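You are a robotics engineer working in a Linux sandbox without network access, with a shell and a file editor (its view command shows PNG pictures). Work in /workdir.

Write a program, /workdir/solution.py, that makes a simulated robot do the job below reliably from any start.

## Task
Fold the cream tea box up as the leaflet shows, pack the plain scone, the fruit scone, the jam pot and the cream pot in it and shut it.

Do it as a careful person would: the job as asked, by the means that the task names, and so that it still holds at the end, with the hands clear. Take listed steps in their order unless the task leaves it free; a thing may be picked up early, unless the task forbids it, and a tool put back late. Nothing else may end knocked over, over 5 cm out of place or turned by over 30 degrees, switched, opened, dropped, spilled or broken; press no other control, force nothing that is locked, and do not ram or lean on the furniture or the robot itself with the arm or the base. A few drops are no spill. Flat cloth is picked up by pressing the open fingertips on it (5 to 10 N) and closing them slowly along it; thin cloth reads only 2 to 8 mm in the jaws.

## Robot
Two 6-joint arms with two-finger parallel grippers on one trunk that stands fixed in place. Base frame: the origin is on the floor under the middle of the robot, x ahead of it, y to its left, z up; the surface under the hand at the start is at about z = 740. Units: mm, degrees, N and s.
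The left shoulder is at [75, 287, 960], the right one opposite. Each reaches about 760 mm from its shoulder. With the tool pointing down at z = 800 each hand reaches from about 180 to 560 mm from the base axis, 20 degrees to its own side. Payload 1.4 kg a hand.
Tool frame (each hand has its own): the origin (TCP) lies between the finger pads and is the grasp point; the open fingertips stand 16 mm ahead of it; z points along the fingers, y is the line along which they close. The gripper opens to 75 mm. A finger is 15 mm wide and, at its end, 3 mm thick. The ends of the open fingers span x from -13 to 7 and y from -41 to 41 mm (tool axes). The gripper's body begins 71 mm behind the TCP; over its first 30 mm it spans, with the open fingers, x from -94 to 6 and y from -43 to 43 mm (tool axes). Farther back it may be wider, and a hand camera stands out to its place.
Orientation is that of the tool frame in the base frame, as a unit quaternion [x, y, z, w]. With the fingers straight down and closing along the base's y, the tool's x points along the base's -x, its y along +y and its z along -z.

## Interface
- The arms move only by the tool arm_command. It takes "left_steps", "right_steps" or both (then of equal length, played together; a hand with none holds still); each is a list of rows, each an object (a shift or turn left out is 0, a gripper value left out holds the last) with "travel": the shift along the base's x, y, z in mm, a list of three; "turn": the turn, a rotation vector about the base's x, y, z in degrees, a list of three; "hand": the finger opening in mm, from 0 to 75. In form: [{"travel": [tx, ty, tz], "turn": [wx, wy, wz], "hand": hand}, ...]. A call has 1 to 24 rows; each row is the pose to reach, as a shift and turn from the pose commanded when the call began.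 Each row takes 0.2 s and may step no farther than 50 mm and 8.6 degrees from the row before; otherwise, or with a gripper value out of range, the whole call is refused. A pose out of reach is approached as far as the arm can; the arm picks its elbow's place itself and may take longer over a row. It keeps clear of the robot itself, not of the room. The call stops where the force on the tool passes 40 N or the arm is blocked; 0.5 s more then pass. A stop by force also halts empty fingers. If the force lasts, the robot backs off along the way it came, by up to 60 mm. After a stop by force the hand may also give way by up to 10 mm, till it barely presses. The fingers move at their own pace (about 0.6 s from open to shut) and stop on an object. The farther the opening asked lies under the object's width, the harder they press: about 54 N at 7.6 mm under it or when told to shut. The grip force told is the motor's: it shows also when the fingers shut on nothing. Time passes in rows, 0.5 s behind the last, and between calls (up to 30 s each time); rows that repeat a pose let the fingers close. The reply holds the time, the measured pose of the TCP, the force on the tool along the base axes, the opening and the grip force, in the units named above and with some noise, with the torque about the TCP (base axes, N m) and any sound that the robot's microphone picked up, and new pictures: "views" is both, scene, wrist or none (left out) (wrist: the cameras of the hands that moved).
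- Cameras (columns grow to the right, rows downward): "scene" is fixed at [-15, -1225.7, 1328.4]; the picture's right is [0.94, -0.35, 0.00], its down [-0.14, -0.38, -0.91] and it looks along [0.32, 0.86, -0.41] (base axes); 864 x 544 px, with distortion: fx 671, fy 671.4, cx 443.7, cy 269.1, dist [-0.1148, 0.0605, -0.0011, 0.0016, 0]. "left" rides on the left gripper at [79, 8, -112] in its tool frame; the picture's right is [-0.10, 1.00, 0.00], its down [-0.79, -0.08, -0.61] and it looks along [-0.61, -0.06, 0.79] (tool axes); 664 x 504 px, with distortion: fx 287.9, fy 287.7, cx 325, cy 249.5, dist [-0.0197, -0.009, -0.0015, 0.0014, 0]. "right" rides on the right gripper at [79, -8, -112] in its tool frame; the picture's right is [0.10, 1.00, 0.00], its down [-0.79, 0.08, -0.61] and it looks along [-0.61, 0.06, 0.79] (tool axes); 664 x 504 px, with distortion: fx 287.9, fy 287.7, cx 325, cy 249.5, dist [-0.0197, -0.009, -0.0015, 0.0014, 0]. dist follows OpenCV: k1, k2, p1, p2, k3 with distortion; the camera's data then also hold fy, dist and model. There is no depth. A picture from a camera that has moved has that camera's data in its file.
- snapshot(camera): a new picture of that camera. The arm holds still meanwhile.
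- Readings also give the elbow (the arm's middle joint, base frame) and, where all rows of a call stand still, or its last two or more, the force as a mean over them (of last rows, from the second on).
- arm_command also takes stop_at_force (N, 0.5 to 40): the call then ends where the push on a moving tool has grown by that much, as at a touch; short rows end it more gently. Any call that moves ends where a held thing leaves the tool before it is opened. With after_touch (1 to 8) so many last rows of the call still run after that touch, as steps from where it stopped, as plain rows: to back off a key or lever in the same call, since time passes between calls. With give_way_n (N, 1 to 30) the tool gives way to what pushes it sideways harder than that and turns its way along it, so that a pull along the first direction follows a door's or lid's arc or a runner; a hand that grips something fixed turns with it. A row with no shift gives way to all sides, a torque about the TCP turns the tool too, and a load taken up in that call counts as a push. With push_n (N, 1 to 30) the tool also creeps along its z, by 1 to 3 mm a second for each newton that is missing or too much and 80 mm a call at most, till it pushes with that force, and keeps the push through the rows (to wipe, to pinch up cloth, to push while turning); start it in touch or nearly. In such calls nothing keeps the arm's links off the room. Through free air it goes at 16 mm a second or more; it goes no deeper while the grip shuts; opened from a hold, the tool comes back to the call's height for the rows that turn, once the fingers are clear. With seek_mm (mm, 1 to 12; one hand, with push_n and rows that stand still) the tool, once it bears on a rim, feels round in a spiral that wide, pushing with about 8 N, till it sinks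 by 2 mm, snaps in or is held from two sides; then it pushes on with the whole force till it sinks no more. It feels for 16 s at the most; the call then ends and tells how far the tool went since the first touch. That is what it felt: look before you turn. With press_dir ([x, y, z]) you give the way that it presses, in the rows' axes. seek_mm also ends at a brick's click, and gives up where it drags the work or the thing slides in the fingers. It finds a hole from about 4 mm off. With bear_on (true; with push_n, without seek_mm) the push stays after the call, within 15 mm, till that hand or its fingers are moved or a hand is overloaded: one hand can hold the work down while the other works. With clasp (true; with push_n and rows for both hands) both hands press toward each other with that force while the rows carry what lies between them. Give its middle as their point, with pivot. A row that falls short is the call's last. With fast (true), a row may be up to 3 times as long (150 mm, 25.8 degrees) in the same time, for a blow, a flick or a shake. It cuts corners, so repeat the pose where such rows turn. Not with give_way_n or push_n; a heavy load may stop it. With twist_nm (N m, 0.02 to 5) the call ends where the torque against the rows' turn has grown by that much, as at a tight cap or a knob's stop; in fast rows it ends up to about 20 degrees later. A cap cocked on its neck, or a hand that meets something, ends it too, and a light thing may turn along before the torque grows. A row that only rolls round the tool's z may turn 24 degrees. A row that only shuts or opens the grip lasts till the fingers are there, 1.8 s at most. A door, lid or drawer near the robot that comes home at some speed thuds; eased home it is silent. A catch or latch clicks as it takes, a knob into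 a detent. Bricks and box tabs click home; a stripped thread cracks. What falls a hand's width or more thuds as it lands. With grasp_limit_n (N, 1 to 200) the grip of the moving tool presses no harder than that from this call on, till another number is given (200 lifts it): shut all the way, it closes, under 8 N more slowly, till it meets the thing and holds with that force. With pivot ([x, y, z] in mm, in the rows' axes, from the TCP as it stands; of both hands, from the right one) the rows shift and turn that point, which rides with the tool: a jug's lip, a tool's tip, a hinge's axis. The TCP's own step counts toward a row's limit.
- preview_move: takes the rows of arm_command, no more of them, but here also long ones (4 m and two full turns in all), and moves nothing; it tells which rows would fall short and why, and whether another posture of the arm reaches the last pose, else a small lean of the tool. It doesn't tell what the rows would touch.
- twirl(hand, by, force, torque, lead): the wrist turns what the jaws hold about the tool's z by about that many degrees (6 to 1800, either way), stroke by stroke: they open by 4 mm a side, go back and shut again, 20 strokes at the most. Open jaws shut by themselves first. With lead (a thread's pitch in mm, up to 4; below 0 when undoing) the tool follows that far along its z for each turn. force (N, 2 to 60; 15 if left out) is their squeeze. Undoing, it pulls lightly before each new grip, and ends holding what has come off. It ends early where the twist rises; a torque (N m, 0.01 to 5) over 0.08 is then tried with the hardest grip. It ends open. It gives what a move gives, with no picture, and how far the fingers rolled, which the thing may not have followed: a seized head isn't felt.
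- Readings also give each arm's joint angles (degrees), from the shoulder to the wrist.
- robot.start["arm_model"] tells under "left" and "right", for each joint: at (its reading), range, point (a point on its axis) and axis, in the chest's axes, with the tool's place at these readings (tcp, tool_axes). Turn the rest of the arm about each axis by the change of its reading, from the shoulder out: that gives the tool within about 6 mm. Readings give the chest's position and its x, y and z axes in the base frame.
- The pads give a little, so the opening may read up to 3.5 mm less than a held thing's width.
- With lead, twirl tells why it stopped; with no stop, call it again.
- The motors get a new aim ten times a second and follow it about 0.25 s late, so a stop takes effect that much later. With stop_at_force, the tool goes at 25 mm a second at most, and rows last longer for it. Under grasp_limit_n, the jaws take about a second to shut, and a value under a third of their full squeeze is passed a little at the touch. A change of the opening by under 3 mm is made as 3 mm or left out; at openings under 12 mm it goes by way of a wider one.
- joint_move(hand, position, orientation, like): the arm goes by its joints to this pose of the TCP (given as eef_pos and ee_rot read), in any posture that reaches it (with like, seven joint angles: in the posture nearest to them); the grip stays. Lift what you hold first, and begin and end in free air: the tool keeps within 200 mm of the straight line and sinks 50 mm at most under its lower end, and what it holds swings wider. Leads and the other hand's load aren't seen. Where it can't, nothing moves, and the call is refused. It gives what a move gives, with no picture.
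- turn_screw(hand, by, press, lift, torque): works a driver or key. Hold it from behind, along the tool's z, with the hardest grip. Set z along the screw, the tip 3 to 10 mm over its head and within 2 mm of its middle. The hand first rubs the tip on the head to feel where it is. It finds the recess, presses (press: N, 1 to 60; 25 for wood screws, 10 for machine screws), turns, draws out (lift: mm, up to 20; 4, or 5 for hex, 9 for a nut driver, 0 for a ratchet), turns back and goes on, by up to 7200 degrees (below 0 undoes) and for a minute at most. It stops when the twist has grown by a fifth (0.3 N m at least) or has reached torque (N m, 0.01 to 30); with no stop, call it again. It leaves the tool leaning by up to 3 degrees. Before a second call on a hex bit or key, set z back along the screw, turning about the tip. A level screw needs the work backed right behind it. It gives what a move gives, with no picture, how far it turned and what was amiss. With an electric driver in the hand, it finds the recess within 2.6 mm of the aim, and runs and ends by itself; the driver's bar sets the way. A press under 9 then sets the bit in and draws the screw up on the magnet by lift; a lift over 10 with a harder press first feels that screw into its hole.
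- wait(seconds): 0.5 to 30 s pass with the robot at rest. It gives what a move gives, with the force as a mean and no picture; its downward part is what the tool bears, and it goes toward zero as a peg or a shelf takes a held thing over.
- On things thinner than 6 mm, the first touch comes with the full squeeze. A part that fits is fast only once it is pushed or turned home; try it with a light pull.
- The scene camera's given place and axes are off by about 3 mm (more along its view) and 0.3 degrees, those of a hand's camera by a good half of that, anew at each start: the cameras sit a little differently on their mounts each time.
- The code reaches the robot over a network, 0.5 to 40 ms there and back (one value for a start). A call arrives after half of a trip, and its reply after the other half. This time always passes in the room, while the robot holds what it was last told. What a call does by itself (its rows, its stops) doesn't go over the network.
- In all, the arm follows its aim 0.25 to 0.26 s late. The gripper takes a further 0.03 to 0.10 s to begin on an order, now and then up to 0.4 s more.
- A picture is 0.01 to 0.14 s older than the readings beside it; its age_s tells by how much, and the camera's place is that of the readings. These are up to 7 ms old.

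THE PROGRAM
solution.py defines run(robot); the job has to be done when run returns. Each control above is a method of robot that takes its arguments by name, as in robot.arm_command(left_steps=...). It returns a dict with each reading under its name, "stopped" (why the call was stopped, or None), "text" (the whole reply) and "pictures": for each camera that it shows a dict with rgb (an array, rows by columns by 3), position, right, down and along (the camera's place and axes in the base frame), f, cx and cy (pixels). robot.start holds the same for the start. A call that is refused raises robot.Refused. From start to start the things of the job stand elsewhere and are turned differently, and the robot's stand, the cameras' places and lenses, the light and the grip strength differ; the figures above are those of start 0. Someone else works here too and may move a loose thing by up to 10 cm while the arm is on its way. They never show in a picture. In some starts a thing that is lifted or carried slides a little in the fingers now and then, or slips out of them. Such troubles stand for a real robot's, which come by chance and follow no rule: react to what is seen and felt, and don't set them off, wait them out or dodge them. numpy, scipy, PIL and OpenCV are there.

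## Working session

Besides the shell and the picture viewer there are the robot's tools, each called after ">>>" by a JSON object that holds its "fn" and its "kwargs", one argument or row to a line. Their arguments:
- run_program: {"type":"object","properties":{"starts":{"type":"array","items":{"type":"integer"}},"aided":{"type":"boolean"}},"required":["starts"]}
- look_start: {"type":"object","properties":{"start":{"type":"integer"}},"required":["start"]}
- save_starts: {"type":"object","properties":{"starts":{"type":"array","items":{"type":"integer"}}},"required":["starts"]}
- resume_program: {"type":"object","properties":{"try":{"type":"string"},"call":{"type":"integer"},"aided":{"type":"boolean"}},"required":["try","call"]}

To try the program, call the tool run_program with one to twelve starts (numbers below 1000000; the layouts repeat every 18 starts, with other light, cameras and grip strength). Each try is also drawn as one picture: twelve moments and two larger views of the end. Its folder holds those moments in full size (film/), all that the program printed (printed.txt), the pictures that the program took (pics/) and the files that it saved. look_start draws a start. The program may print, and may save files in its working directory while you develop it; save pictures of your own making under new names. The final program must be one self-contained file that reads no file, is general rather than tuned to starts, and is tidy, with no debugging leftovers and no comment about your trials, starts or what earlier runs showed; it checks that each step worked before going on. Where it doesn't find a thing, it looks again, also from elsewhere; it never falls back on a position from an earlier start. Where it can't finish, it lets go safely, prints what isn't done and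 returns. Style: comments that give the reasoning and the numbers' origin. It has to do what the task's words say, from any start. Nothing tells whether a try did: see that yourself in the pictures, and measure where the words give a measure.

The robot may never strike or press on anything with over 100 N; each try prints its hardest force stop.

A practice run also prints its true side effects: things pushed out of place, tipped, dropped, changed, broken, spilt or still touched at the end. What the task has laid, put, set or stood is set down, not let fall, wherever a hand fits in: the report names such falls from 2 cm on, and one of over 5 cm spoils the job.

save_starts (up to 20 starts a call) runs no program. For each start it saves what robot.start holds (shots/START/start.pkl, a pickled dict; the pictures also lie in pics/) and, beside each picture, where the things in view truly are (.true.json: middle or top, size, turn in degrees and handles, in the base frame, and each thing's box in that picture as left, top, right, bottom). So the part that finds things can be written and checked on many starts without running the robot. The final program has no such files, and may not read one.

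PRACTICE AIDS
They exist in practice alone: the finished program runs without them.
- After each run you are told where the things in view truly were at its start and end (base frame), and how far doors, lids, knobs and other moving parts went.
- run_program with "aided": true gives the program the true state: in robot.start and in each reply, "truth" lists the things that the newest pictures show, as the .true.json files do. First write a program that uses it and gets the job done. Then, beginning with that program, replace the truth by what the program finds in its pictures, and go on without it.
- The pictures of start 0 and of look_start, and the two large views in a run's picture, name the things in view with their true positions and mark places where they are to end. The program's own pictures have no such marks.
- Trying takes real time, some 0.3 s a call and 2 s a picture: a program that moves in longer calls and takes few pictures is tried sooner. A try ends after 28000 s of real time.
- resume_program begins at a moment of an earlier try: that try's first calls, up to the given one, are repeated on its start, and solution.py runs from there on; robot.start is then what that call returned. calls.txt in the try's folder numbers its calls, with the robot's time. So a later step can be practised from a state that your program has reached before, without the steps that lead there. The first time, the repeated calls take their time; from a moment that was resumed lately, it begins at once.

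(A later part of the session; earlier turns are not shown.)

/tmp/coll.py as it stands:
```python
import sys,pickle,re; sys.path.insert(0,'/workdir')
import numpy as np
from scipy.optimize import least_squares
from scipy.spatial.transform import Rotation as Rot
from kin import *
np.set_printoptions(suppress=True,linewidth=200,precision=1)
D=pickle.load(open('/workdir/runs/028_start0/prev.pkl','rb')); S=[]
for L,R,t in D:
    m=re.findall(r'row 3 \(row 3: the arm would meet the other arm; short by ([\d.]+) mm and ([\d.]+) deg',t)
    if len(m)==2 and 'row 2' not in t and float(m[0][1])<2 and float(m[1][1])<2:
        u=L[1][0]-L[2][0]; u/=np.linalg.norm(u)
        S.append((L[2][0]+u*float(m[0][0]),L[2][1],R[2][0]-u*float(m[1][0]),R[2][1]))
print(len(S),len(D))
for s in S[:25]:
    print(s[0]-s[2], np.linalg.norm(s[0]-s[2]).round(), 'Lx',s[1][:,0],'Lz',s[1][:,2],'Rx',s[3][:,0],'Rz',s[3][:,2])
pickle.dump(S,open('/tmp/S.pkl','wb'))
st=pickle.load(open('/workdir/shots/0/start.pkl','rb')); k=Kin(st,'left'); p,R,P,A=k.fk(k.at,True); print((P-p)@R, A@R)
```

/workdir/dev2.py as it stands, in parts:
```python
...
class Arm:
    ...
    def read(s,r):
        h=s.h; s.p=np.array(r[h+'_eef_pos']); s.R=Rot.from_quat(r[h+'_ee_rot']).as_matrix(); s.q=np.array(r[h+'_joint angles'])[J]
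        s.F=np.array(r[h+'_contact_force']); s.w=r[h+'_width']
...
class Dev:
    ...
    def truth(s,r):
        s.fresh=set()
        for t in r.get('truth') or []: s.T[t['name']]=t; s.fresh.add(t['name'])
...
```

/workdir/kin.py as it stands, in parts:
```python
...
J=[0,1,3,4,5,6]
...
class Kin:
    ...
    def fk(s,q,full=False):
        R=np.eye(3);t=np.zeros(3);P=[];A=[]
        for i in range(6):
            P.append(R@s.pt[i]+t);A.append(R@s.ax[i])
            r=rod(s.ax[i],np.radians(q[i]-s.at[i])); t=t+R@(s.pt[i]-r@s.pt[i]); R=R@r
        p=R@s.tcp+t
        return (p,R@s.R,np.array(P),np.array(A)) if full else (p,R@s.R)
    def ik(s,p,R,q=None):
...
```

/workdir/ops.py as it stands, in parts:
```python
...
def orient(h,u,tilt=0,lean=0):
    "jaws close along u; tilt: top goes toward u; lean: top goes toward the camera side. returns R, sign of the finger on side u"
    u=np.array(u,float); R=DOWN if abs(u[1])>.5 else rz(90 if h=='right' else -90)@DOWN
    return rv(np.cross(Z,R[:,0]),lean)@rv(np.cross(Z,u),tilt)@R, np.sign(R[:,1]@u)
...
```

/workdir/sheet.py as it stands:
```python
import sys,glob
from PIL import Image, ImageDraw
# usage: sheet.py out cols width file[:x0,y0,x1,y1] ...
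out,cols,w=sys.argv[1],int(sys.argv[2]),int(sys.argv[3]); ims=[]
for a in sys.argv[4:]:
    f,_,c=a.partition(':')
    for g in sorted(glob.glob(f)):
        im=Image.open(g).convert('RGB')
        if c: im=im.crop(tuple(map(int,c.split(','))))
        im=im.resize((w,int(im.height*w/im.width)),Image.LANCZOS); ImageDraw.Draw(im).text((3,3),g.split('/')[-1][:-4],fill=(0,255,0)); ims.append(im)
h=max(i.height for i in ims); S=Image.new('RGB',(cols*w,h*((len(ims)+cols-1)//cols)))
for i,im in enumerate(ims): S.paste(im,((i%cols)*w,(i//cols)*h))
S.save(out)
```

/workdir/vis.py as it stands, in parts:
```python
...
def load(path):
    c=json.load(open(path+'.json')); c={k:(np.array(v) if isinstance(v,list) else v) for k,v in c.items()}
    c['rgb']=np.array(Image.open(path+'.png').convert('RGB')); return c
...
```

```bash
cd /workdir; ls runs/029_start0/film | head -20; python3 sheet.py /tmp/a.png 2 800 'shots/13/pics/000_scene.png:200,0,650,300' 'runs/029_start0/film/*11*'
```

```text
00_0s.png
01_0s.png
02_0s.png
03_5s.png
04_5s.png
05_5s.png
06_5s.png
07_5s.png
08_5s.png
09_9s.png
10_9s.png
11_9s.png
```

View /tmp/a.png

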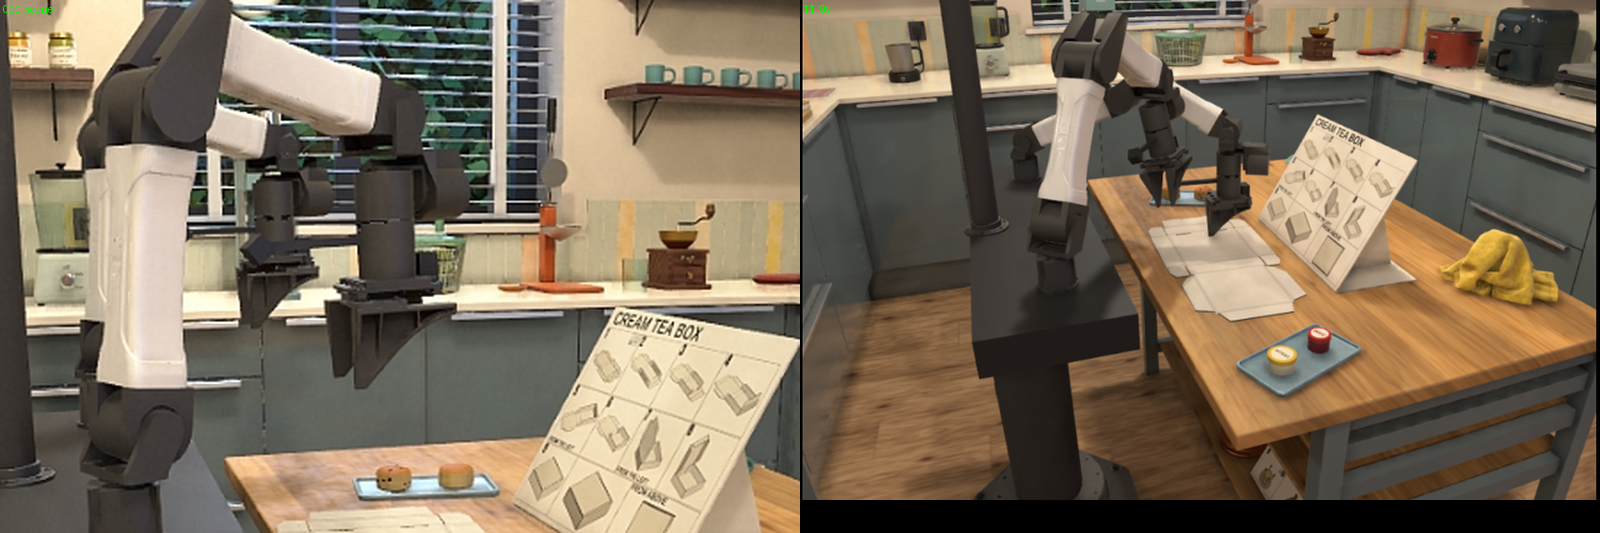

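```bash
cd /workdir; cat > /tmp/coll2.py <<'E'
import sys,pickle,re; sys.path.insert(0,'/workdir')
import numpy as np
from scipy.optimize import least_squares
from kin import *
np.set_printoptions(suppress=True,linewidth=200,precision=0)
S=pickle.load(open('/tmp/S.pkl','rb')); st=pickle.load(open('/workdir/shots/0/start.pkl','rb')); K={h:Kin(st,h) for h in('left','right')}
k=K['left']; p,R,P,A=k.fk(k.at,True); print(P,A*10,p)
def arm(h,p,R):
    q,_,_=K[h].ik(p,R); _,_,P,A=K[h].fk(q,True)
    a=P[4]+A[4]*((P[5]-P[4])@A[4]); ax=A[4]*np.sign((P[4]-a)@A[4]); return a,ax,P
W=[(arm('left',s[0],s[1]),arm('right',s[2],s[3])) for s in S]
# camera capsule, body corners, cylinder, fingers, motor
x0=np.array([100,0,-125,28, 30,0,-135,15,  -10,20,-85,25, -78,20,-85,25, -140,35, -10,12,-45,25, 50,35,20, 42,35],float)
def sph(x,p,R,m,w):
    a,ax,P=w; T=[]; r=[]
    for f in (0,.25,.5,.75,1): T.append((x[0:3]*f+x[4:7]*(1-f))*[1,m,1]); r.append(x[3]*f+x[7]*(1-f))
    for f in (0,.5,1):
        for sg in(-1,1): T.append((x[8:11]*f+x[12:15]*(1-f))*[1,sg,1]); r.append(x[11]*f+x[15]*(1-f))
    for z in (20,0,-25,-50): T.append([-44,0,x[16]+z]); r.append(x[17])
    for sg in (-1,1): T+=[[0,sg*30,x[18]],[-20,sg*30,x[20]]]; r+=[x[19],x[21]]
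    C=np.array(T)@R.T+p; up=(P[3]-a)/np.linalg.norm(P[3]-a)
    E=[a+ax*x[22],a+ax*x[22]*.5,a+ax*x[22]*.5+up*x[24],a-ax*x[22]*0,P[3]]+[P[3]*(1-f)+P[2]*f for f in(.15,.3,.45,.6)]
    return np.r_[C,E],np.r_[r,[x[23]]*4,x[25],[x[26]]*4]
def res(x):
    o=[]
    for s,w in zip(S,W):
        a,ra=sph(x,s[0],s[1],1,w[0]); b,rb=sph(x,s[2],s[3],-1,w[1])
        o.append((np.linalg.norm(a[:,None]-b[None],axis=2)-ra[:,None]-rb[None]).min())
    return np.r_[o,(x-x0)*.15]
r=res(x0)[:len(S)]; print(r.mean(),r.std())
o=least_squares(res,x0,loss='soft_l1',f_scale=3); r=o.fun[:len(S)]; print(r.std(),np.percentile(r,[1,5,50,95,99])); print(o.x.round().astype(int).tolist())
E
python3 /tmp/coll2.py
```

```text
[[  60.  300.  919.]
 [  75.  287.  960.]
 [ 114.  252. 1219.]
 [ 303.   88. 1251.]
 [ 332.   62. 1177.]
 [ 303.   88. 1142.]] [[  0.   0. -10.]
 [  7.   8.   0.]
 [  7.   8.   0.]
 [  7.   8.   0.]
 [  8.  -7.  -0.]
 [ -0.  -0.  10.]] [ 259.   88. 1011.]
-7.5741778557167745 16.77891544085857
6.679868008965014 [-11.  -8.  -0.  15.  21.]
[107, 6, -127, 11, 24, -22, -106, 6, -5, 49, -92, 10, -105, 54, -82, 11, -143, 4, -16, 4, -51, 11, 63, 29, 14, 48, 11]
```

```bash
cd /workdir; cat > solution.py <<'E'
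import os,sys,time
def run(robot):
    sys.path.insert(0,'/workdir')
    import numpy as np, pickle
    from scipy.spatial.transform import Rotation as Rot
    from ops import Dev,DOWN,orient,rz,rx,ry
    d=Dev(robot); out=[]; body=[]; rng=np.random.default_rng(1)
    def row(h,p,R):
        a=d.a[h]; return dict(travel=(np.array(p)-a.cp).tolist(),turn=np.degrees(Rot.from_matrix(R@a.cR.T).as_rotvec()).tolist())
    while len(out)<1100:
        RL=rx(rng.uniform(-35,5))@ry(rng.uniform(-20,15))@rz(rng.choice([0,-90,rng.uniform(-110,60)]))@DOWN; RR=rx(rng.uniform(-5,35))@ry(rng.uniform(-20,15))@rz(rng.choice([0,90,rng.uniform(-60,110)]))@DOWN
        c=np.array([rng.uniform(320,390),rng.uniform(-40,40),790]); a=np.radians(rng.uniform(-80,80)); u=np.array([np.sin(a),np.cos(a),0]); dz=np.array([0,0,rng.uniform(-35,35)])
        L=[(c+u*100+[0,50,60],RL),(c+u*100+dz,RL),(c+dz,RL)]; R=[(c-u*100+[0,-50,60],RR),(c-u*100-dz,RR),(c-dz,RR)]
        if any(d.a[h].k.ik(*X[i])[2]<3 or d.a[h].k.ik(*X[i])[1]>1 for h,X in(('left',L),('right',R)) for i in (0,1,2)): continue
        try: r=robot.preview_move(left_steps=[row('left',*x) for x in L],right_steps=[row('right',*x) for x in R])
        except robot.Refused as e: continue
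        out.append((L,R,r['text']))
    while len(body)<200:
        R=rx(rng.uniform(-10,30))@ry(rng.uniform(-35,15))@rz(rng.choice([0,90,rng.uniform(-60,110)]))@DOWN
        c=np.array([330,rng.uniform(-250,30),rng.uniform(745,800)]); X=[(c,R),(c-[200,0,0],R)]
        if any(d.a['right'].k.ik(*x)[2]<1 for x in X): continue
        body.append((X,robot.preview_move(right_steps=[row('right',*x) for x in X])['text']))
    pickle.dump((out,body),open('prev.pkl','wb'))
E
```

```text
(no output)
```

>>> {"fn": "run_program", "kwargs": {
  "starts": [0],
  "aided": true
}}

```text
start 0: the program ran to its end; ended at 66 s after 1300 calls; force stops 0; side effects: none; picture: runs/030_start0/film.png
truly, at the start (base frame, mm): cream tea box middle [443.0, 8.0, 741.0], turned 176.0 degrees; plain scone middle [447.0, 347.0, 760.0], turned 157.0 degrees; cream tea box inside top [442.0, 6.0, 743.0], turned 176.0 degrees; fruit scone middle [530.0, 312.0, 760.0], turned -163.0 degrees; jam pot middle [465.0, -460.0, 760.0], turned 110.0 degrees; cream pot middle [380.0, -490.0, 759.0], turned 110.0 degrees; cream tea box right back ear middle [330.0, -95.0, 741.0], turned to 0.0 degrees (shut 90.0, open 0.0); cream tea box right lid wing middle [333.0, -205.0, 741.0], turned to 0.0 degrees (shut 90.0, open 0.0); cream tea box right front ear middle [344.0, 127.0, 741.0], turned to -0.0 degrees (shut 90.0, open 0.0); cream tea box right side middle [337.0, 15.0, 741.0], turned to 0.0 degrees (shut 90.0, open 0.0); cream tea box lid middle [429.0, -208.0, 741.0], turned to 0.0 degrees (shut 90.0, open 0.0); cream tea box back wall middle [436.0, -103.0, 741.0], turned to -0.0 degrees (shut 90.0, open 0.0); cream tea box front wall middle [450.0, 118.0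, 741.0], turned to -0.0 degrees (shut 90.0, open 0.0); cream tea box wall top middle [451.0, 143.0, 741.0], turned to 0.0 degrees (shut 90.0, open 0.0); cream tea box lid flap middle [423.0, -309.0, 741.0], turned to 0.0 degrees (shut 90.0, open 0.0); cream tea box inner wall middle [453.0, 168.0, 741.0], turned to 0.0 degrees (shut 90.0, open 0.0)
truly, at the end (base frame, mm): cream tea box middle [443.0, 8.0, 741.0], turned 176.0 degrees; plain scone middle [447.0, 347.0, 760.0], turned 157.0 degrees; cream tea box inside top [442.0, 6.0, 743.0], turned 176.0 degrees; fruit scone middle [530.0, 312.0, 760.0], turned -163.0 degrees; jam pot middle [465.0, -460.0, 760.0], turned 110.0 degrees; cream pot middle [380.0, -490.0, 759.0], turned 110.0 degrees; cream tea box right back ear middle [330.0, -95.0, 741.0], turned to 0.0 degrees (shut 90.0, open 0.0); cream tea box right lid wing middle [333.0, -205.0, 741.0], turned to 0.0 degrees (shut 90.0, open 0.0); cream tea box right front ear middle [344.0, 127.0, 741.0], turned to -0.0 degrees (shut 90.0, open 0.0); cream tea box right side middle [337.0, 15.0, 741.0], turned to 0.0 degrees (shut 90.0, open 0.0); cream tea box lid middle [429.0, -208.0, 741.0], turned to 0.0 degrees (shut 90.0, open 0.0); cream tea box back wall middle [436.0, -103.0, 741.0], turned to -0.0 degrees (shut 90.0, open 0.0); cream tea box front wall middle [450.0, 118.0, 741.0], turned to -0.0 degrees (shut 90.0, open 0.0); cream tea box wall top middle [451.0, 143.0, 741.0], turned to 0.0 degrees (shut 90.0, open 0.0); cream tea box lid flap middle [423.0, -309.0, 741.0], turned to 0.0 degrees (shut 90.0, open 0.0); cream tea box inner wall middle [453.0, 168.0, 741.0], turned to 0.0 degrees (shut 90.0, open 0.0)
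truly, parts that move: cream tea box right back ear turns from 90 (shut) to 0 (open) degrees: 0 at the start, 0 to 0 on the way, 0 at the end; cream tea box right lid wing turns from 90 (shut) to 0 (open) degrees: 0 at the start, 0 to 0 on the way, 0 at the end; cream tea box right front ear turns from 90 (shut) to 0 (open) degrees: -0 at the start, -0 to -0 on the way, -0 at the end; cream tea box right side turns from 90 (shut) to 0 (open) degrees: 0 at the start, 0 to 0 on the way, 0 at the end; cream tea box lid turns from 90 (shut) to 0 (open) degrees: 0 at the start, 0 to 0 on the way, 0 at the end; cream tea box back wall turns from 90 (shut) to 0 (open) degrees: -0 at the start, -0 to -0 on the way, -0 at the end; cream tea box front wall turns from 90 (shut) to 0 (open) degrees: -0 at the start, -0 to -0 on the way, -0 at the end; cream tea box wall top turns from 90 (shut) to 0 (open) degrees: 0 at the start, 0 to 0 on the way, 0 at the end
```

```bash
cd /workdir; cat > /tmp/coll3.py <<'E'
import sys,pickle,re; sys.path.insert(0,'/workdir')
import numpy as np
from scipy.optimize import least_squares
from kin import *
np.set_printoptions(suppress=True,linewidth=200,precision=0)
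D,body=pickle.load(open('/workdir/runs/030_start0/prev.pkl','rb')); S=[]
for L,R,t in D:
    m=re.findall(r'row 3 \(row 3: the arm would meet the other arm; short by ([\d.]+) mm and ([\d.]+) deg',t)
    if len(m)==2 and 'row 2' not in t and float(m[0][1])<2 and float(m[1][1])<2:
        u=L[1][0]-L[2][0]; u/=np.linalg.norm(u)
        S.append((L[2][0]+u*float(m[0][0]),L[2][1],R[2][0]-u*float(m[1][0]),R[2][1]))
S+=pickle.load(open('/tmp/S.pkl','rb')); print(len(S))
st=pickle.load(open('/workdir/shots/0/start.pkl','rb')); K={h:Kin(st,h) for h in('left','right')}
def frames(h,p,R):
    q,_,_=K[h].ik(p,R); _,_,P,A=K[h].fk(q,True); m=1 if h=='left' else -1
    a=P[4]+A[4]*((P[5]-P[4])@A[4]); ax=A[4]*np.sign((P[4]-a)@A[4]); y=np.cross(R[:,2],ax); y/=np.linalg.norm(y)
    up=np.cross(ax,A[3]); up*=np.sign(up@(P[3]-a)); f=(P[2]-P[3])/np.linalg.norm(P[2]-P[3])
    return [np.c_[R*[1,m,1],p],np.c_[ax,y*m,R[:,2],a],np.c_[ax,np.cross(ax,up)*m,-up,a],np.c_[f,np.cross(f,np.cross([0,0,1],f))/np.linalg.norm(np.cross([0,0,1],f)),np.cross([0,0,1],f)*m/np.linalg.norm(np.cross([0,0,1],f)),P[3]]]
FL=np.array([frames('left',s[0],s[1]) for s in S]); FR=np.array([frames('right',s[2],s[3]) for s in S])
X0=[(0,107,6,-125,15),(0,100,-20,-120,15),(0,100,25,-120,15),(0,75,-10,-115,15),(0,75,20,-115,15),(0,40,0,-135,15),(0,10,0,-135,15)]
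X0+=[(0,x,y,-90,15) for x in(-5,-45,-90) for y in(-45,0,45)]+[(0,x,y,z,r) for x,z,r in((0,5,6),(-5,-25,10),(-25,-50,12),(-75,-62,10)) for y in(-35,35)]
X0+=[(1,0,0,z,34) for z in(0,30,60)]+[(2,55,0,0,30),(2,30,0,-20,30),(2,0,0,-70,42),(2,0,25,-70,30),(2,0,-25,-70,30)]+[(3,x,0,0,33) for x in(40,80,120)]
X0=np.array(X0,float); fi=X0[:,0].astype(int); x0=X0[:,1:].ravel(); n=len(fi)
def res(x,jac=False):
    X=x.reshape(-1,4); H=np.c_[X[:,:3],np.ones(n)]
    a=np.einsum('snij,nj->sni',FL[:,fi],H); b=np.einsum('snij,nj->sni',FR[:,fi],H)
    d=np.linalg.norm(a[:,:,None]-b[:,None],axis=3)-X[:,3][:,None]-X[:,3][None]; k=d.reshape(len(S),-1).argmin(1); i,j=k//n,k%n; s=np.arange(len(S))
    if not jac: return np.r_[d[s,i,j],(x-x0)*.12]
    u=a[s,i]-b[s,j]; u/=np.linalg.norm(u,axis=1)[:,None]; J=np.zeros((len(S),n,4))
    J[s,i,:3]+=np.einsum('si,sij->sj',u,FL[s,fi[i]][:,:,:3]); J[s,j,:3]-=np.einsum('si,sij->sj',u,FR[s,fi[j]][:,:,:3]); J[s,i,3]-=1; J[s,j,3]-=1
    return np.r_[J.reshape(len(S),-1),np.eye(4*n)*.12]
r=res(x0)[:len(S)]; print(r.mean(),r.std())
o=least_squares(res,x0,lambda x:res(x,True),loss='soft_l1',f_scale=3,max_nfev=200); r=o.fun[:len(S)]; print(r.std(),np.percentile(r,[1,5,50,95,99])); X=np.c_[fi,o.x.reshape(-1,4).round()].astype(int); print(X.tolist())
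# body
X=X.astype(float); B=[]
for Xs,t in body:
    m=re.findall(r"row 2 \(row 2: the arm would meet the robot's body; short by ([\d.]+) mm and ([\d.]+) deg",t)
    if m and 'row 1' not in t and float(m[0][1])<2:
        p=Xs[1][0]+[float(m[0][0]),0,0]; F=np.array(frames('right',p,Xs[1][1])); c=np.einsum('nij,nj->ni',F[fi],np.c_[X[:,1:4],np.ones(n)])
        B.append((np.linalg.norm(np.maximum(np.c_[c[:,0]-140,c[:,2]-920,830-c[:,2]],0),axis=1)-X[:,4]).min())
print(len(B),np.percentile(B,[1,10,50,90,99]))
open('/workdir/coll.py','w').write('''import numpy as np,pickle
from kin import Kin
st=pickle.load(open('/workdir/shots/0/start.pkl','rb')); K={h:Kin(st,h) for h in('left','right')}
X=np.array(%s,float); fi=X[:,0].astype(int)
'''%X.astype(int).tolist()+open('/tmp/coll3.py').read().split('def frames')[1].split('FL=')[0].join(['def frames',''])+'''
def balls(h,p,R): return np.einsum('nij,nj->ni',np.array(frames(h,p,R))[fi],np.c_[X[:,1:4],np.ones(len(X))])
def apart(L,R): a,b=balls('left',*L[:2]),balls('right',*R[:2]); return (np.linalg.norm(a[:,None]-b[None],axis=2)-X[:,4][:,None]-X[:,4]).min()
def trunk(h,p,R): c=balls(h,p,R); return (np.linalg.norm(np.maximum(np.c_[c[:,0]-140,c[:,2]-920,830-c[:,2]],0),axis=1)-X[:,4]).min()
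def margin(h,p,R): q,e,m=K[h].ik(p,R); return m if e<1 else -e
''')
E
python3 /tmp/coll3.py
```

```text
957
-9.008204126124593 10.767390064693005
5.073215366040565 [-12.  -8.  -0.   9.  15.]
[[0, 104, 12, -137, 12], [0, 88, -25, -127, 1], [0, 94, 35, -105, 10], [0, 77, -21, -86, 6], [0, 45, -10, -101, 5], [0, 49, -5, -139, 5], [0, 13, -1, -129, 3], [0, 24, -89, -94, 8], [0, -20, -12, -87, 5], [0, -6, 36, -86, -1], [0, -53, -58, -81, 8], [0, -58, -4, -82, 5], [0, -46, 55, -90, 5], [0, -98, -55, -87, 8], [0, -103, -10, -95, 9], [0, -94, 68, -76, 6], [0, 9, -43, 4, 7], [0, -8, 24, 5, 6], [0, 3, -37, -36, 8], [0, -4, 10, -22, 1], [0, -27, -37, -46, 7], [0, -30, 42, -52, 7], [0, -94, -44, -36, 9], [0, -81, 46, -49, 13], [1, -8, 26, 12, 11], [1, 3, -1, 21, 6], [1, -4, -5, 58, 4], [2, 61, 1, -9, 28], [2, 23, 5, -37, 23], [2, -14, 11, -57, 29], [2, 12, 28, -71, 24], [2, -2, -20, -104, 22], [3, 39, -7, 16, 30], [3, 64, -11, 11, 26], [3, 136, 23, 12, 35]]
165 [-12. -12.  -5.   9.  21.]
```

```bash
cd /workdir; cat > /tmp/c1.py <<'E'
import sys; sys.path.insert(0,'/workdir')
from coll import *
from ops import orient,DOWN,rz,rx,ry
import itertools
def T(c,P,R,off=(0,0,16)): return np.array([c[0],c[1],740.])+P-R@np.array(off,float),R
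def rep(name,f,C=((345,-25),(345,95),(380,-25),(380,95),(360,30))):
    out=[]
    for c in C:
        L,R=f(c); out.append((apart(L,R),margin('left',*L),margin('right',*R),min(trunk('left',*L),trunk('right',*R))))
    o=np.array(out); print(name,'apart',o[:,0].round(),'mL',o[:,1].round(),'mR',o[:,2].round(),'trunk',o[:,3].min().round())
if __name__=='__main__':
  for HP,HR,n in (((10,50),rz(-90)@DOWN,'a'),((40,50),rz(-90)@DOWN,'b'),((60,20),rz(-90)@DOWN,'c'),((40,60),DOWN,'d')):
    for Y in (-10,-40):
      for tilt,w,P in ((20,30,(-131,Y,0)),(0,30,(-60,Y,25))):
        R,sg=orient('right',(-1,0,0),tilt,0)
        rep(f'{n} {Y} {tilt}',lambda c:(T(c,HP+(0,),HR),T(c,P,R,(0,sg*w/2,16))),C=((345,-25),(345,95),(443,8)))
E
python3 /tmp/c1.py
```

```text
a -10 20 apart [-2. -2. -2.] mL [44. 56. 33.] mR [52. 50. 64.] trunk -7.0
a -10 0 apart [-23. -26. -39.] mL [44. 56. 33.] mR [47. 28. 31.] trunk 63.0
a -40 20 apart [7. 7. 7.] mL [44. 56. 33.] mR [44. 55. 63.] trunk -7.0
a -40 0 apart [-27. -23. -38.] mL [44. 56. 33.] mR [50. 34. 35.] trunk 63.0
b -10 20 apart [23. 23. 23.] mL [40. 53. 26.] mR [52. 50. 64.] trunk -7.0
b -10 0 apart [ -7. -22. -22.] mL [40. 53. 26.] mR [47. 28. 31.] trunk 63.0
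b -40 20 apart [27. 27. 27.] mL [40. 53. 26.] mR [44. 55. 63.] trunk -7.0
b -40 0 apart [-10.  -5. -26.] mL [40. 53. 26.] mR [50. 34. 35.] trunk 63.0
c -10 20 apart [55. 55. 50.] mL [ 32.  48. -12.] mR [52. 50. 64.] trunk -7.0
c -10 0 apart [-22. -14. -44.] mL [ 32.  48. -12.] mR [47. 28. 31.] trunk 63.0
c -40 20 apart [43. 43. 43.] mL [ 32.  48. -12.] mR [44. 55. 63.] trunk -7.0
c -40 0 apart [ -2.  -6. -33.] mL [ 32.  48. -12.] mR [50. 34. 35.] trunk 63.0
d -10 20 apart [17. 17. 17.] mL [40. 50. 21.] mR [52. 50. 64.] trunk -7.0
d -10 0 apart [-4. -4. -8.] mL [40. 50. 21.] mR [47. 28. 31.] trunk 63.0
d -40 20 apart [29. 29. 29.] mL [40. 50. 21.] mR [44. 55. 63.] trunk -7.0
d -40 0 apart [0. 0. 0.] mL [40. 50. 21.] mR [50. 34. 35.] trunk 63.0
```

```bash
cd /workdir; sed 's/hold(d,.left.,(10,50))/hold(d,"left",(35,60))/; s/C=np.array(\[-84,-10,1.35\])/C=np.array([-84,-40,1.35])/' runs/029_start0/solution.py > solution.py; grep -n "hold(\|C=" solution.py
```

```text
7:    hold(d,"left",(35,60))
8:    u=np.array([-1.,0,0]); C=np.array([-84,-40,1.35]); L=43; w=30
```

>>> {"fn": "run_program", "kwargs": {
  "starts": [0],
  "aided": true
}}

```text
start 0: the program crashed; ended at 15 s after 14 calls; force stops 0; side effects: tea carton is still touched; picture: runs/031_start0/film.png
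truly, at the start (base frame, mm): cream tea box middle [443.0, 8.0, 741.0], turned 176.0 degrees; plain scone middle [447.0, 347.0, 760.0], turned 157.0 degrees; cream tea box inside top [442.0, 6.0, 743.0], turned 176.0 degrees; fruit scone middle [530.0, 312.0, 760.0], turned -163.0 degrees; jam pot middle [465.0, -460.0, 760.0], turned 110.0 degrees; cream pot middle [380.0, -490.0, 759.0], turned 110.0 degrees; cream tea box right back ear middle [330.0, -95.0, 741.0], turned to 0.0 degrees (shut 90.0, open 0.0); cream tea box right lid wing middle [333.0, -205.0, 741.0], turned to 0.0 degrees (shut 90.0, open 0.0); cream tea box right front ear middle [344.0, 127.0, 741.0], turned to -0.0 degrees (shut 90.0, open 0.0); cream tea box right side middle [337.0, 15.0, 741.0], turned to 0.0 degrees (shut 90.0, open 0.0); cream tea box lid middle [429.0, -208.0, 741.0], turned to 0.0 degrees (shut 90.0, open 0.0); cream tea box back wall middle [436.0, -103.0, 741.0], turned to -0.0 degrees (shut 90.0, open 0.0); cream tea box front wall middle [450.0, 118.0, 741.0], turned to -0.0 degrees (shut 90.0, open 0.0); cream tea box wall top middle [451.0, 143.0, 741.0], turned to 0.0 degrees (shut 90.0, open 0.0); cream tea box lid flap middle [423.0, -309.0, 741.0], turned to 0.0 degrees (shut 90.0, open 0.0); cream tea box inner wall middle [453.0, 168.0, 741.0], turned to 0.0 degrees (shut 90.0, open 0.0)
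truly, at the end (base frame, mm): cream tea box middle [443.0, 8.0, 741.0], turned 176.0 degrees; plain scone middle [447.0, 347.0, 760.0], turned 157.0 degrees; cream tea box inside top [442.0, 6.0, 743.0], turned 176.0 degrees; fruit scone middle [530.0, 312.0, 760.0], turned -163.0 degrees; jam pot middle [465.0, -460.0, 760.0], turned 110.0 degrees; cream pot middle [380.0, -490.0, 759.0], turned 110.0 degrees; cream tea box front wall middle [450.0, 118.0, 741.0], turned to 0.0 degrees (shut 90.0, open 0.0); cream tea box left front ear middle [555.0, 114.0, 741.0], turned to 0.0 degrees (shut 90.0, open 0.0); cream tea box wall top middle [451.0, 143.0, 742.0], turned to -0.0 degrees (shut 90.0, open 0.0); cream tea box left side middle [548.0, 1.0, 741.0], turned to 0.0 degrees (shut 90.0, open 0.0); cream tea box inner wall middle [453.0, 168.0, 742.0], turned to -0.0 degrees (shut 90.0, open 0.0); cream tea box right back ear middle [330.0, -95.0, 742.0], turned to 0.0 degrees (shut 90.0, open 0.0); cream tea box right front ear middle [344.0, 127.0, 741.0], turned to 0.0 degrees (shut 90.0, open 0.0); cream tea box right side middle [337.0, 15.0, 741.0], turned to 0.0 degrees (shut 90.0, open 0.0); cream tea box back wall middle [436.0, -103.0, 741.0], turned to 0.0 degrees (shut 90.0, open 0.0); cream tea box left back ear middle [541.0, -109.0, 742.0], turned to 0.0 degrees (shut 90.0, open 0.0)
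truly, parts that move: cream tea box right back ear turns from 90 (shut) to 0 (open) degrees: 0 at the start, 0 to 0 on the way, 0 at the end; cream tea box right lid wing turns from 90 (shut) to 0 (open) degrees: 0 at the start, 0 to 0 on the way, 0 at the end; cream tea box right front ear turns from 90 (shut) to 0 (open) degrees: -0 at the start, -0 to -0 on the way, 0 at the end; cream tea box right side turns from 90 (shut) to 0 (open) degrees: 0 at the start, 0 to 0 on the way, 0 at the end; cream tea box lid turns from 90 (shut) to 0 (open) degrees: 0 at the start, 0 to 0 on the way, 0 at the end; cream tea box back wall turns from 90 (shut) to 0 (open) degrees: -0 at the start, -0 to -0 on the way, 0 at the end; cream tea box front wall turns from 90 (shut) to 0 (open) degrees: -0 at the start, -0 to -0 on the way, 0 at the end; cream tea box wall top turns from 90 (shut) to 0 (open) degrees: 0 at the start, 0 to 0 on the way, -0 at the end
 -85.   116. ] lag[0. 0. 0.] 0.0d F[1.2 0.6 0.1] w30.1
      ['right hand out of reach, approached as far as the arm can: row 1 (row 1: the arm would meet the other arm; short by 6.0 mm and 1.0 degrees)']
8 touch t=11.3 | R tip[-121.6  -85.   116. ] lag[0. 0. 0.] 0.0d F[ 1.6  1.3 -0.4] w30.1
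      ['right hand out of reach, approached as far as the arm can: row 1 (row 1: the arm would meet the other arm; short by 6.0 mm and 1.0 degrees)']
9 touch t=12.1 | R tip[-121.6  -85.   116. ] lag[0. 0. 0.] 0.0d F[ 0.5  0.  -1.1] w30.1
      ['right hand out of reach, approached as far as the arm can: row 1 (row 1: the arm would meet the other arm; short by 6.0 mm and 1.0 degrees)']
10 touch t=12.9 | R tip[-121.6  -85.   116. ] lag[0. 0. 0.] 0.0d F[-0.   0.2  0. ] w30.1
      ['right hand out of reach, approached as far as the arm can: row 1 (row 1: the arm would meet the other arm; short by 6.0 mm and 1.0 degrees)']
11 touch t=13.7 | R tip[-121.6  -85.   116. ] lag[0. 0. 0.] 0.0d F[1.1 0.3 0.2] w30.1
      ['right hand out of reach, approached as far as the arm can: row 1 (row 1: the arm would meet the other arm; short by 6.0 mm and 1.0 degrees)']
12 touch t=14.4 | R tip[-121.6  -85.1  115.9] lag[0. 0. 0.] 0.0d F[1.  0.4 0.2] w30.1
      ['right hand out of reach, approached as far as the arm can: row 1 (row 1: the arm would meet the other arm; short by 6.0 mm and 1.0 degrees)']
z0 -17.4375
13 push t=15.3 | R tip[-121.7  -85.1  115.9] lag[0. 0. 0.] 0.0d F[ 0.4  1.8 -0.4] w30.1
      ['right hand out of reach, approached as far as the arm can: row 1 (row 1: the arm would meet the other arm; short by 4.0 mm and 1.0 degrees)']
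Traceback (most recent call last):
  File "solution.py", line 13, in run
    for N in (4,8): d.go(right=push(d,h,P-u*4,R,o,-u*N),step=4,hold=1,tag='push'); print(where(d,h,o))
                    ~~~~^^^^^^^^^^^^^^^^^^^^^^^^^^^^^^^^^^^^^^^^^^^^^^^^^^^^^^^^^
  File "/workdir/dev2.py", line 74, in go
    r=s.take(s.r.arm_command(**args,**k),W,tag)
             ~~~~~~~~~~~~~~~^^^^^^^^^^^^
Refused: row 1 steps farther than a row can; nothing moved
```

```bash
mkdir -p /workdir/src; cd /workdir; cat > src/a_core.py <<'E'
import math

import cv2
import numpy as np
from scipy.optimize import least_squares
from scipy.spatial.transform import Rotation

TABLE = 740.0                       # height of the table top
CARD = 2.7                          # thickness of the card
X, Y, Z = np.eye(3)
DOWN = np.diag([-1.0, 1.0, -1.0])   # fingers straight down, closing along y
TIP = np.array([0.0, 0.0, 16.0])    # the fingertips in the tool frame
HANDS = ('left', 'right')
SIGN = {'left': 1, 'right': -1}     # the side of the base's y that a hand lives on
OTHER = {'left': 'right', 'right': 'left'}


class Trouble(Exception):
    """A step did not work."""


def vec(*v):
    return np.array(v, float)


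def unit(v):
    return v / np.linalg.norm(v)


def cos_sin(degrees):
    return math.cos(math.radians(degrees)), math.sin(math.radians(degrees))


def turn(axis, degrees):
    """Rotation matrix about a unit axis."""
    (c, s), (x, y, z) = cos_sin(degrees), axis
    k = np.array([[0, -z, y], [z, 0, -x], [-y, x, 0]])
    return np.eye(3) + s * k + (1 - c) * k @ k


def from_rotvec(degrees):
    return Rotation.from_rotvec(degrees, degrees=True).as_matrix()


def to_rotvec(R):
    return Rotation.from_matrix(R).as_rotvec(degrees=True)


def orthonormal(M):
    u, _, v = np.linalg.svd(M)
    return u @ v


class Pose:
    """Place p and axes R of a tool or a frame; for a tool also the opening w (None: keep it)."""

    def __init__(self, p, R, w=None):
        self.p, self.R, self.w = np.array(p, float), R, w

    def at(self, point):
        return self.p + np.asarray(point, float) @ self.R.T

    def local(self, point):
        return (np.asarray(point, float) - self.p) @ self.R

    def shifted(self, by):
        return Pose(self.p + by, self.R, self.w)

    def opened(self, w):
        return Pose(self.p, self.R, w)

    def tool(self, place, R, point=TIP, w=None):
        """The tool pose that puts a point of the tool at a place; place and R are given in this frame."""
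        R = self.R @ R
        return Pose(self.at(place) - R @ point, R, w)

    @property
    def yaw(self):
        return math.degrees(math.atan2(self.R[1, 0], self.R[0, 0]))


# ---------------------------------------------------------------- arms

class Arm:
    """One arm: its chain, its latest readings and how far these lie from the truth."""

    JOINTS = [0, 1, 3, 4, 5, 6]     # the third of the seven readings belongs to no joint
    # Give of the joints in degrees per N m, from the lag under load: servo plus the flex that no reading shows.
    FLEX = vec(0.05, 0.05, 0.17, 1.1, 0.5, 0.5)
    GIVE = np.degrees(1 / vec(200, 350, 250, 15, 15, 9)) + FLEX

    def __init__(self, start, hand):
        model, chest = start['arm_model'][hand], vec(*start['chest position'])
        self.hand = hand
        self.home = np.array(model['at'], float)[self.JOINTS]
        self.range = np.array(model['range'], float)[self.JOINTS]
        self.points = np.array(model['point'], float)[self.JOINTS] + chest
        self.axes = np.array([unit(a) for a in np.array(model['axis'], float)[self.JOINTS]])
        self.tool = Pose(chest + model['tcp'], orthonormal(np.array(model['tool_axes'], float).T))
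        # Joint offsets (6, degrees), sag under the arm's own weight (4), shift of the shoulder (3, mm),
        # shift of the camera on its mount (3, mm) and its turn there (3, degrees).
        self.fault = np.zeros(19)
        self.finger = 0.0           # by so much the fingers are longer than the camera makes them
        self.read(start)
        self.command = self.reading

    def read(self, reply):
        h = self.hand
        self.reading = Pose(reply[h + '_eef_pos'], Rotation.from_quat(reply[h + '_ee_rot']).as_matrix())
        self.q = np.array(reply[h + '_joint angles'], float)[self.JOINTS]
        self.force = np.array(reply[h + '_contact_force'], float)
        self.width = reply[h + '_width']

    def chain(self, q):
        """The tool's pose and each joint's point and axis at the joint angles q."""
        R, t, points, axes = np.eye(3), np.zeros(3), [], []
        for point, axis, angle in zip(self.points, self.axes, q - self.home):
            points.append(R @ point + t)
            axes.append(R @ axis)
            r = turn(axis, angle)
            t, R = t + R @ (point - r @ point), R @ r
        return Pose(R @ self.tool.p + t, R @ self.tool.R), np.array(points), np.array(axes)

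    def solve(self, pose, q=None):
        """Joint angles for a pose, and the degrees left to the nearest joint end (below 0: out of reach)."""
        q = self.home if q is None else q
        for _ in range(40):
            now, points, axes = self.chain(q)
            miss = np.r_[pose.p - now.p, 200 * np.radians(to_rotvec(pose.R @ now.R.T))]
            if np.abs(miss).max() < 0.1:
                return q, min((q - self.range[:, 0]).min(), (self.range[:, 1] - q).min())
            J = np.r_[np.cross(axes, now.p - points).T, 200 * axes.T]
            step = np.degrees(np.linalg.solve(J.T @ J + 25 * np.eye(6), J.T @ miss))
            q = q + step * min(1, 20 / np.abs(step).max())
        return q, -np.linalg.norm(miss)

    def effects(self, q):
        """6 x 13 matrix: how the first 13 faults shift (mm) and turn (degrees) the tool at the angles q."""
        pose, points, axes = self.chain(q)
        # Rough masses (kg) and centres of the links give the weight's torque on each joint.
        links = [(1, 1.2, (points[1] + points[2]) / 2), (2, 1.0, (points[2] + points[3]) / 2),
                 (3, 0.4, points[3]), (4, 0.4, points[4]), (5, 0.7, pose.at((-44, 0, -90)))]
        torque = [sum(m * np.cross(c - points[j], -9.81e-3 * Z) @ axes[j] for k, m, c in links if k >= j)
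                  for j in range(1, 5)]
        J = np.r_[np.radians(np.cross(axes, pose.p - points)).T, axes.T]
        return np.c_[J, J[:, 1:5] * torque, np.eye(6)[:, :3]]

    def corrected(self, pose, q, way=1):
        """The true pose for a read one (way 1), or the reading for a true one (way -1)."""
        e = way * self.effects(q) @ self.fault[:13]
        return Pose(pose.p + e[:3] + way * self.finger * pose.R[:, 2], from_rotvec(e[3:]) @ pose.R, pose.w)

    @property
    def pose(self):
        return self.corrected(self.reading, self.q)

    @property
    def aim(self):
        return self.corrected(self.command, self.q).opened(None)

    def as_read(self, pose):
        return self.corrected(pose, self.solve(pose, self.q)[0], -1)

    def pushing(self, pose, force, point=TIP):
        """The pose to command so that the soft arm stands at `pose` while `point` pushes with `force`."""
        now, points, axes = self.chain(self.solve(pose, self.q)[0])
        give = self.GIVE * (np.cross(axes, now.at(point) - points) @ force) / 1000
        return Pose(pose.p + np.radians(give) @ np.cross(axes, now.p - points),
                    from_rotvec(give @ axes) @ pose.R, pose.w)


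class Body:
    """Moves both arms through true poses."""

    SAFE = TABLE + 100              # fingertips at this height clear the open tray and all the food

    def __init__(self, robot):
        self.robot = robot
        self.arms = {h: Arm(robot.start, h) for h in HANDS}
        self.reply = robot.start

    def note(self, reply):
        self.reply = reply
        for arm in self.arms.values():
            arm.read(reply)
        return reply

    def rows(self, hand, poses):
        now = self.arms[hand].command
        return [dict(travel=(p.p - now.p).tolist(), turn=to_rotvec(p.R @ now.R.T).tolist(),
                     **({} if p.w is None else {'hand': float(p.w)})) for p in poses]

    def paths(self, goals):
        """Goals (a pose or a list for each hand) as lists of equal length, in terms of the readings."""
        goals = {h: g if isinstance(g, list) else [g] for h, g in goals.items()}
        n = max(map(len, goals.values()))
        paths = {h: [self.arms[h].as_read(p) for p in g] for h, g in goals.items()}
        return {h: p + p[-1:] * (n - len(p)) for h, p in paths.items()}

    def move(self, goals, step=12, twist=4, rest=0, **options):
        """Straight lines through the goals at `step` mm and `twist` degrees a row, then `rest` rows still."""
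        paths = self.paths(goals)
        last = {h: self.arms[h].command for h in paths}
        poses = {h: [] for h in paths}
        for goal in (dict(zip(paths, g)) for g in zip(*paths.values())):
            spin = {h: to_rotvec(goal[h].R @ last[h].R.T) for h in goal}
            n = math.ceil(max(max(np.linalg.norm(goal[h].p - last[h].p) / step, np.linalg.norm(spin[h]) / twist, 0.1)
                              for h in goal))
            for h in goal:
                poses[h] += [Pose(last[h].p + (goal[h].p - last[h].p) * i / n,
                                  from_rotvec(spin[h] * i / n) @ last[h].R, goal[h].w) for i in range(1, n + 1)]
            last = goal
        poses = {h: p + p[-1:] * rest for h, p in poses.items()}
        for i in range(0, len(next(iter(poses.values()))), 24):
            part = {h: p[i:i + 24] for h, p in poses.items()}
            reply = self.note(self.robot.arm_command(**{h + '_steps': self.rows(h, p) for h, p in part.items()},
                                                     **options))
            short = [h for h in part if h + ' hand out of reach' in reply['text']]
            for h in part:
                # A call that was cut short leaves the command where the hand has got to.
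                self.arms[h].command = self.arms[h].reading if reply['stopped'] or h in short else part[h][-1]
            if reply['stopped'] or short:
                raise Trouble(reply['stopped'] or f'the {short[0]} hand could not get there')

    def possible(self, goals):
        paths = self.paths(goals)
        reply = self.robot.preview_move(**{h + '_steps': self.rows(h, p) for h, p in paths.items()})
        return 'fall short' not in reply['text']

    def route(self, goals, height):
        """Ways from here to the goals through free air: up, across (the hands apart if need be) and down."""
        for apart in (0, 60, 130):
            way = {}
            for h, goal in goals.items():
                now, goal = self.arms[h].aim, goal[0] if isinstance(goal, list) else goal
                a, b = (p.shifted(Z * max(0, height - p.at(TIP)[2])) for p in (now, goal))
                # The roll is taken about the way that the wrist can go: by the pose with no roll.
                rolls = [(Pose(p.p, p.R @ DOWN).yaw) for p in (a, b)]
                half = turn(Z, sum(rolls) / 2) @ DOWN
                out = Y * SIGN[h] * apart
                way[h] = [a.opened(None), a.shifted(out).opened(None),
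                          Pose((a.p + b.p) / 2 + out, half if abs(rolls[0] - rolls[1]) > 100 else
                               from_rotvec(to_rotvec(b.R @ a.R.T) / 2) @ a.R, goal.w), b.shifted(out), b, goal]
                if not apart:
                    way[h] = [way[h][i] for i in ((0, 2, 4, 5))]
            yield way

    def travel(self, goals, height=None):
        """Go through free air to the goals. Where a goal is a list, go to its first pose once all are in reach."""
        later = {h: g[1:] if isinstance(g, list) else [] for h, g in goals.items()}
        for way in self.route(goals, self.SAFE if height is None else height):
            if self.possible({h: way[h] + later[h] for h in way}):
                self.move(way, step=45, twist=8.3)
                return self.settle()
        raise Trouble('no way for the arms')

    def settle(self):
        """In free air a hand rests within 4 mm of its command; if not, the command was lost track of."""
        lost = {h: arm.aim for h, arm in self.arms.items() if np.linalg.norm(arm.command.p - arm.reading.p) > 6}
        if lost:
            self.wait(0.5)
            lost = {h: p for h, p in lost.items() if np.linalg.norm(self.arms[h].pose.p - p.p) > 5}
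            for h in lost:
                self.arms[h].command = self.arms[h].reading
            if lost:
                self.move(lost)

    def grip(self, hand, width, limit=200):
        self.note(self.robot.arm_command(**{hand + '_steps': [{'hand': width}] * 2}, grasp_limit_n=limit))
        return self.arms[hand].width

    def wait(self, seconds):
        self.note(self.robot.wait(seconds=seconds))
E
cat > dv.py <<'E'
# development helpers: truth-based state, logging
import sys,pickle,glob,os
exec(open('/workdir/src/a_core.py').read())
np.set_printoptions(suppress=True,linewidth=200,precision=1)
SHORT={'right side':'RS','left side':'LS','right front ear':'RFE','left front ear':'LFE','right back ear':'RBE','left back ear':'LBE','front wall':'FW','wall top':'WT','inner wall':'IW','back wall':'BW','lid':'LID','lid flap':'FL','right lid wing':'RW','left lid wing':'LW'}
CAL0={'left':([-0.24,0.79,-2.36,-0.66,-0.3,4.57],[0.23,1.73,11.85,1.19],[-7.68,3.35,0.75],[0.57,1.51,0.1]),
      'right':([0.73,-0.32,-0.18,0.99,1.28,-4.45],[0.51,0.86,8.73,3.98],[8.8,1.24,1.2],[0.67,0.5,1.8])}
class Spy:
    "wraps the robot, keeps the truth and all replies"
    def __init__(s,robot):
        s.r=robot; s.start=dict(robot.start); s.Refused=robot.Refused; s.T={}; s.n=0; s.log=[]; s.see(s.start); s.said=set()
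        if 'arm_model' not in s.start: s.start['arm_model']=pickle.load(open('/workdir/shots/0/start.pkl','rb'))['arm_model']
    def see(s,r):
        if r.get('truth') is not None and 'clock' in r:
            s.fresh={t['name'] for t in r['truth']}; s.T.update({t['name']:t for t in r['truth']})
        s.clock=r.get('clock',getattr(s,'clock',0))
    def __getattr__(s,k):
        def f(**kw):
            r=getattr(s.r,k)(**kw); s.n+=1; s.see(r)
            ex=[l for l in r['text'].split('\n') if not l.startswith(('left_','right_','chest','clock','every row','left joints','right joints','pic'))]
            if ex and k!='snapshot': print('   !',s.n,k,str(ex)[:260])
            return r
        return f
    def pose(s):
        b=s.T['cream tea box']; c=b['centre']; yaw=b['yaw']%360-180
        for n,sg in (('cream tea box back wall',-1),('cream tea box front wall',1)):
            if n in s.fresh:
                a=s.T[n]['axis']; yaw=np.clip(np.degrees(np.arctan2(sg*a[1],sg*a[0])),yaw-.5,yaw+.5)
        return Pose((c[0],c[1],740),turn(Z,yaw))
    def ang(s,k):
        t=s.T.get('cream tea box '+[a for a,b in SHORT.items() if b==k][0]); return t['now'] if t else 0
    def state(s):
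        if 'cream tea box' not in s.T: return ''
        b=s.T['cream tea box']; p=s.pose()
        return f"box{p.p[:2]} {p.yaw:.1f}"+(f" z{b['centre'][2]:.0f} tilt{b['tilt']}" if b['tilt'] or b['centre'][2]>742.5 else '')+' '+' '.join(f"{v}={s.ang(v):.0f}"+('' if 'cream tea box '+k in s.fresh else '?') for k,v in SHORT.items() if abs(s.ang(v))>1.5)
class Dev(Body):
    def __init__(s,robot):
        Body.__init__(s,Spy(robot)); s.spy=s.robot
        for h,a in s.arms.items():
            dq,sag,base,tool=CAL0[h]; a.fault[:13]=np.r_[dq,np.array(sag)*.1,np.array(base)]; a.finger=tool[2]
        s.look()
    def look(s): s.box=s.spy.pose(); return s.box
    def where(s,h,point=TIP): return s.box.local(s.arms[h].pose.at(point))
    def say(s,tag,*hands,point=TIP):
        print(s.spy.n,f'{s.spy.clock:.0f}s',tag,*[f"{h[0].upper()}{s.where(h,point)} F{s.arms[h].force@s.box.R} w{s.arms[h].width}" for h in hands],s.spy.state())
    def push(s,h,P,R,F,point=TIP,w=None): return s.arms[h].pushing(s.box.tool(P,R,point,w),s.box.R@np.array(F,float),point)
    def up(s,*hands,z=60): s.move({h:s.arms[h].pose.shifted(Z*z) for h in hands},step=20)
    def shot(s,*cams):
        for c in cams: s.robot.snapshot(camera=c)
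def orient(h,u,tilt=0,lean=0):
    "jaws close along u; tilt: top goes toward u; lean: top goes toward the camera side. returns R, sign of the finger on side u"
    R=DOWN if abs(u[1])>.5 else turn(Z,-90*SIGN[h])@DOWN
    return turn(np.cross(Z,R[:,0]),lean)@turn(np.cross(Z,u),tilt)@R, np.sign(R[:,1]@u)
def touch(d,h,P,R,o,want=4,top=8,z=1):
    a=d.arms[h]; at=lambda z:d.box.tool((P[0],P[1],z),R,o)
    d.move({h:at(top)},rest=2); f0=a.force[2]
    for i in range(8):
        d.move({h:at(z)},step=5,rest=2); f=a.force[2]-f0
        if f>max(3,want-1.5): break
        z-=2 if f<2 else (want-f)/1.6+.3
    return z+(f-want)/1.6
E
cat > solution.py <<'E'
def run(robot):
    exec(open('/workdir/dv.py').read(),globals())
    d=Dev(robot); h='right'; a=d.arms[h]; T=d.box.tool
    u=-X; C=vec(-84,-40,1.35); L=43; w=30
    R,sg=orient(h,u,20,0); o=vec(0,sg*w/2,16); P=C+u*(L+4)
    d.travel({'left':T((35,60,30),DOWN,w=0),h:T(P+30*Z,R,o,w)})
    d.move({'left':d.push('left',(35,60,CARD),DOWN,-25*Z)})
    z0=touch(d,h,P,R,o); d.say(f'z0 {z0:.1f}',h,point=o)
    P[2]=z0
    for N in (4,8): d.move({h:d.push(h,P-u*4,R,-u*N,o)},step=4,rest=1); d.say('push',h,point=o)
    for dz in (2,4,6,8,10,13):
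        d.move({h:d.push(h,P-u*(4+dz*dz/86)+Z*dz,R,-u*8,o)},step=2,rest=1); d.say(dz,h,point=o)
    d.wait(8); d.say('wait',h,point=o)
    d.move({h:T(d.where(h,o)+u*15,R,o)}); d.say('off')
E
```

```text
(no output)
```

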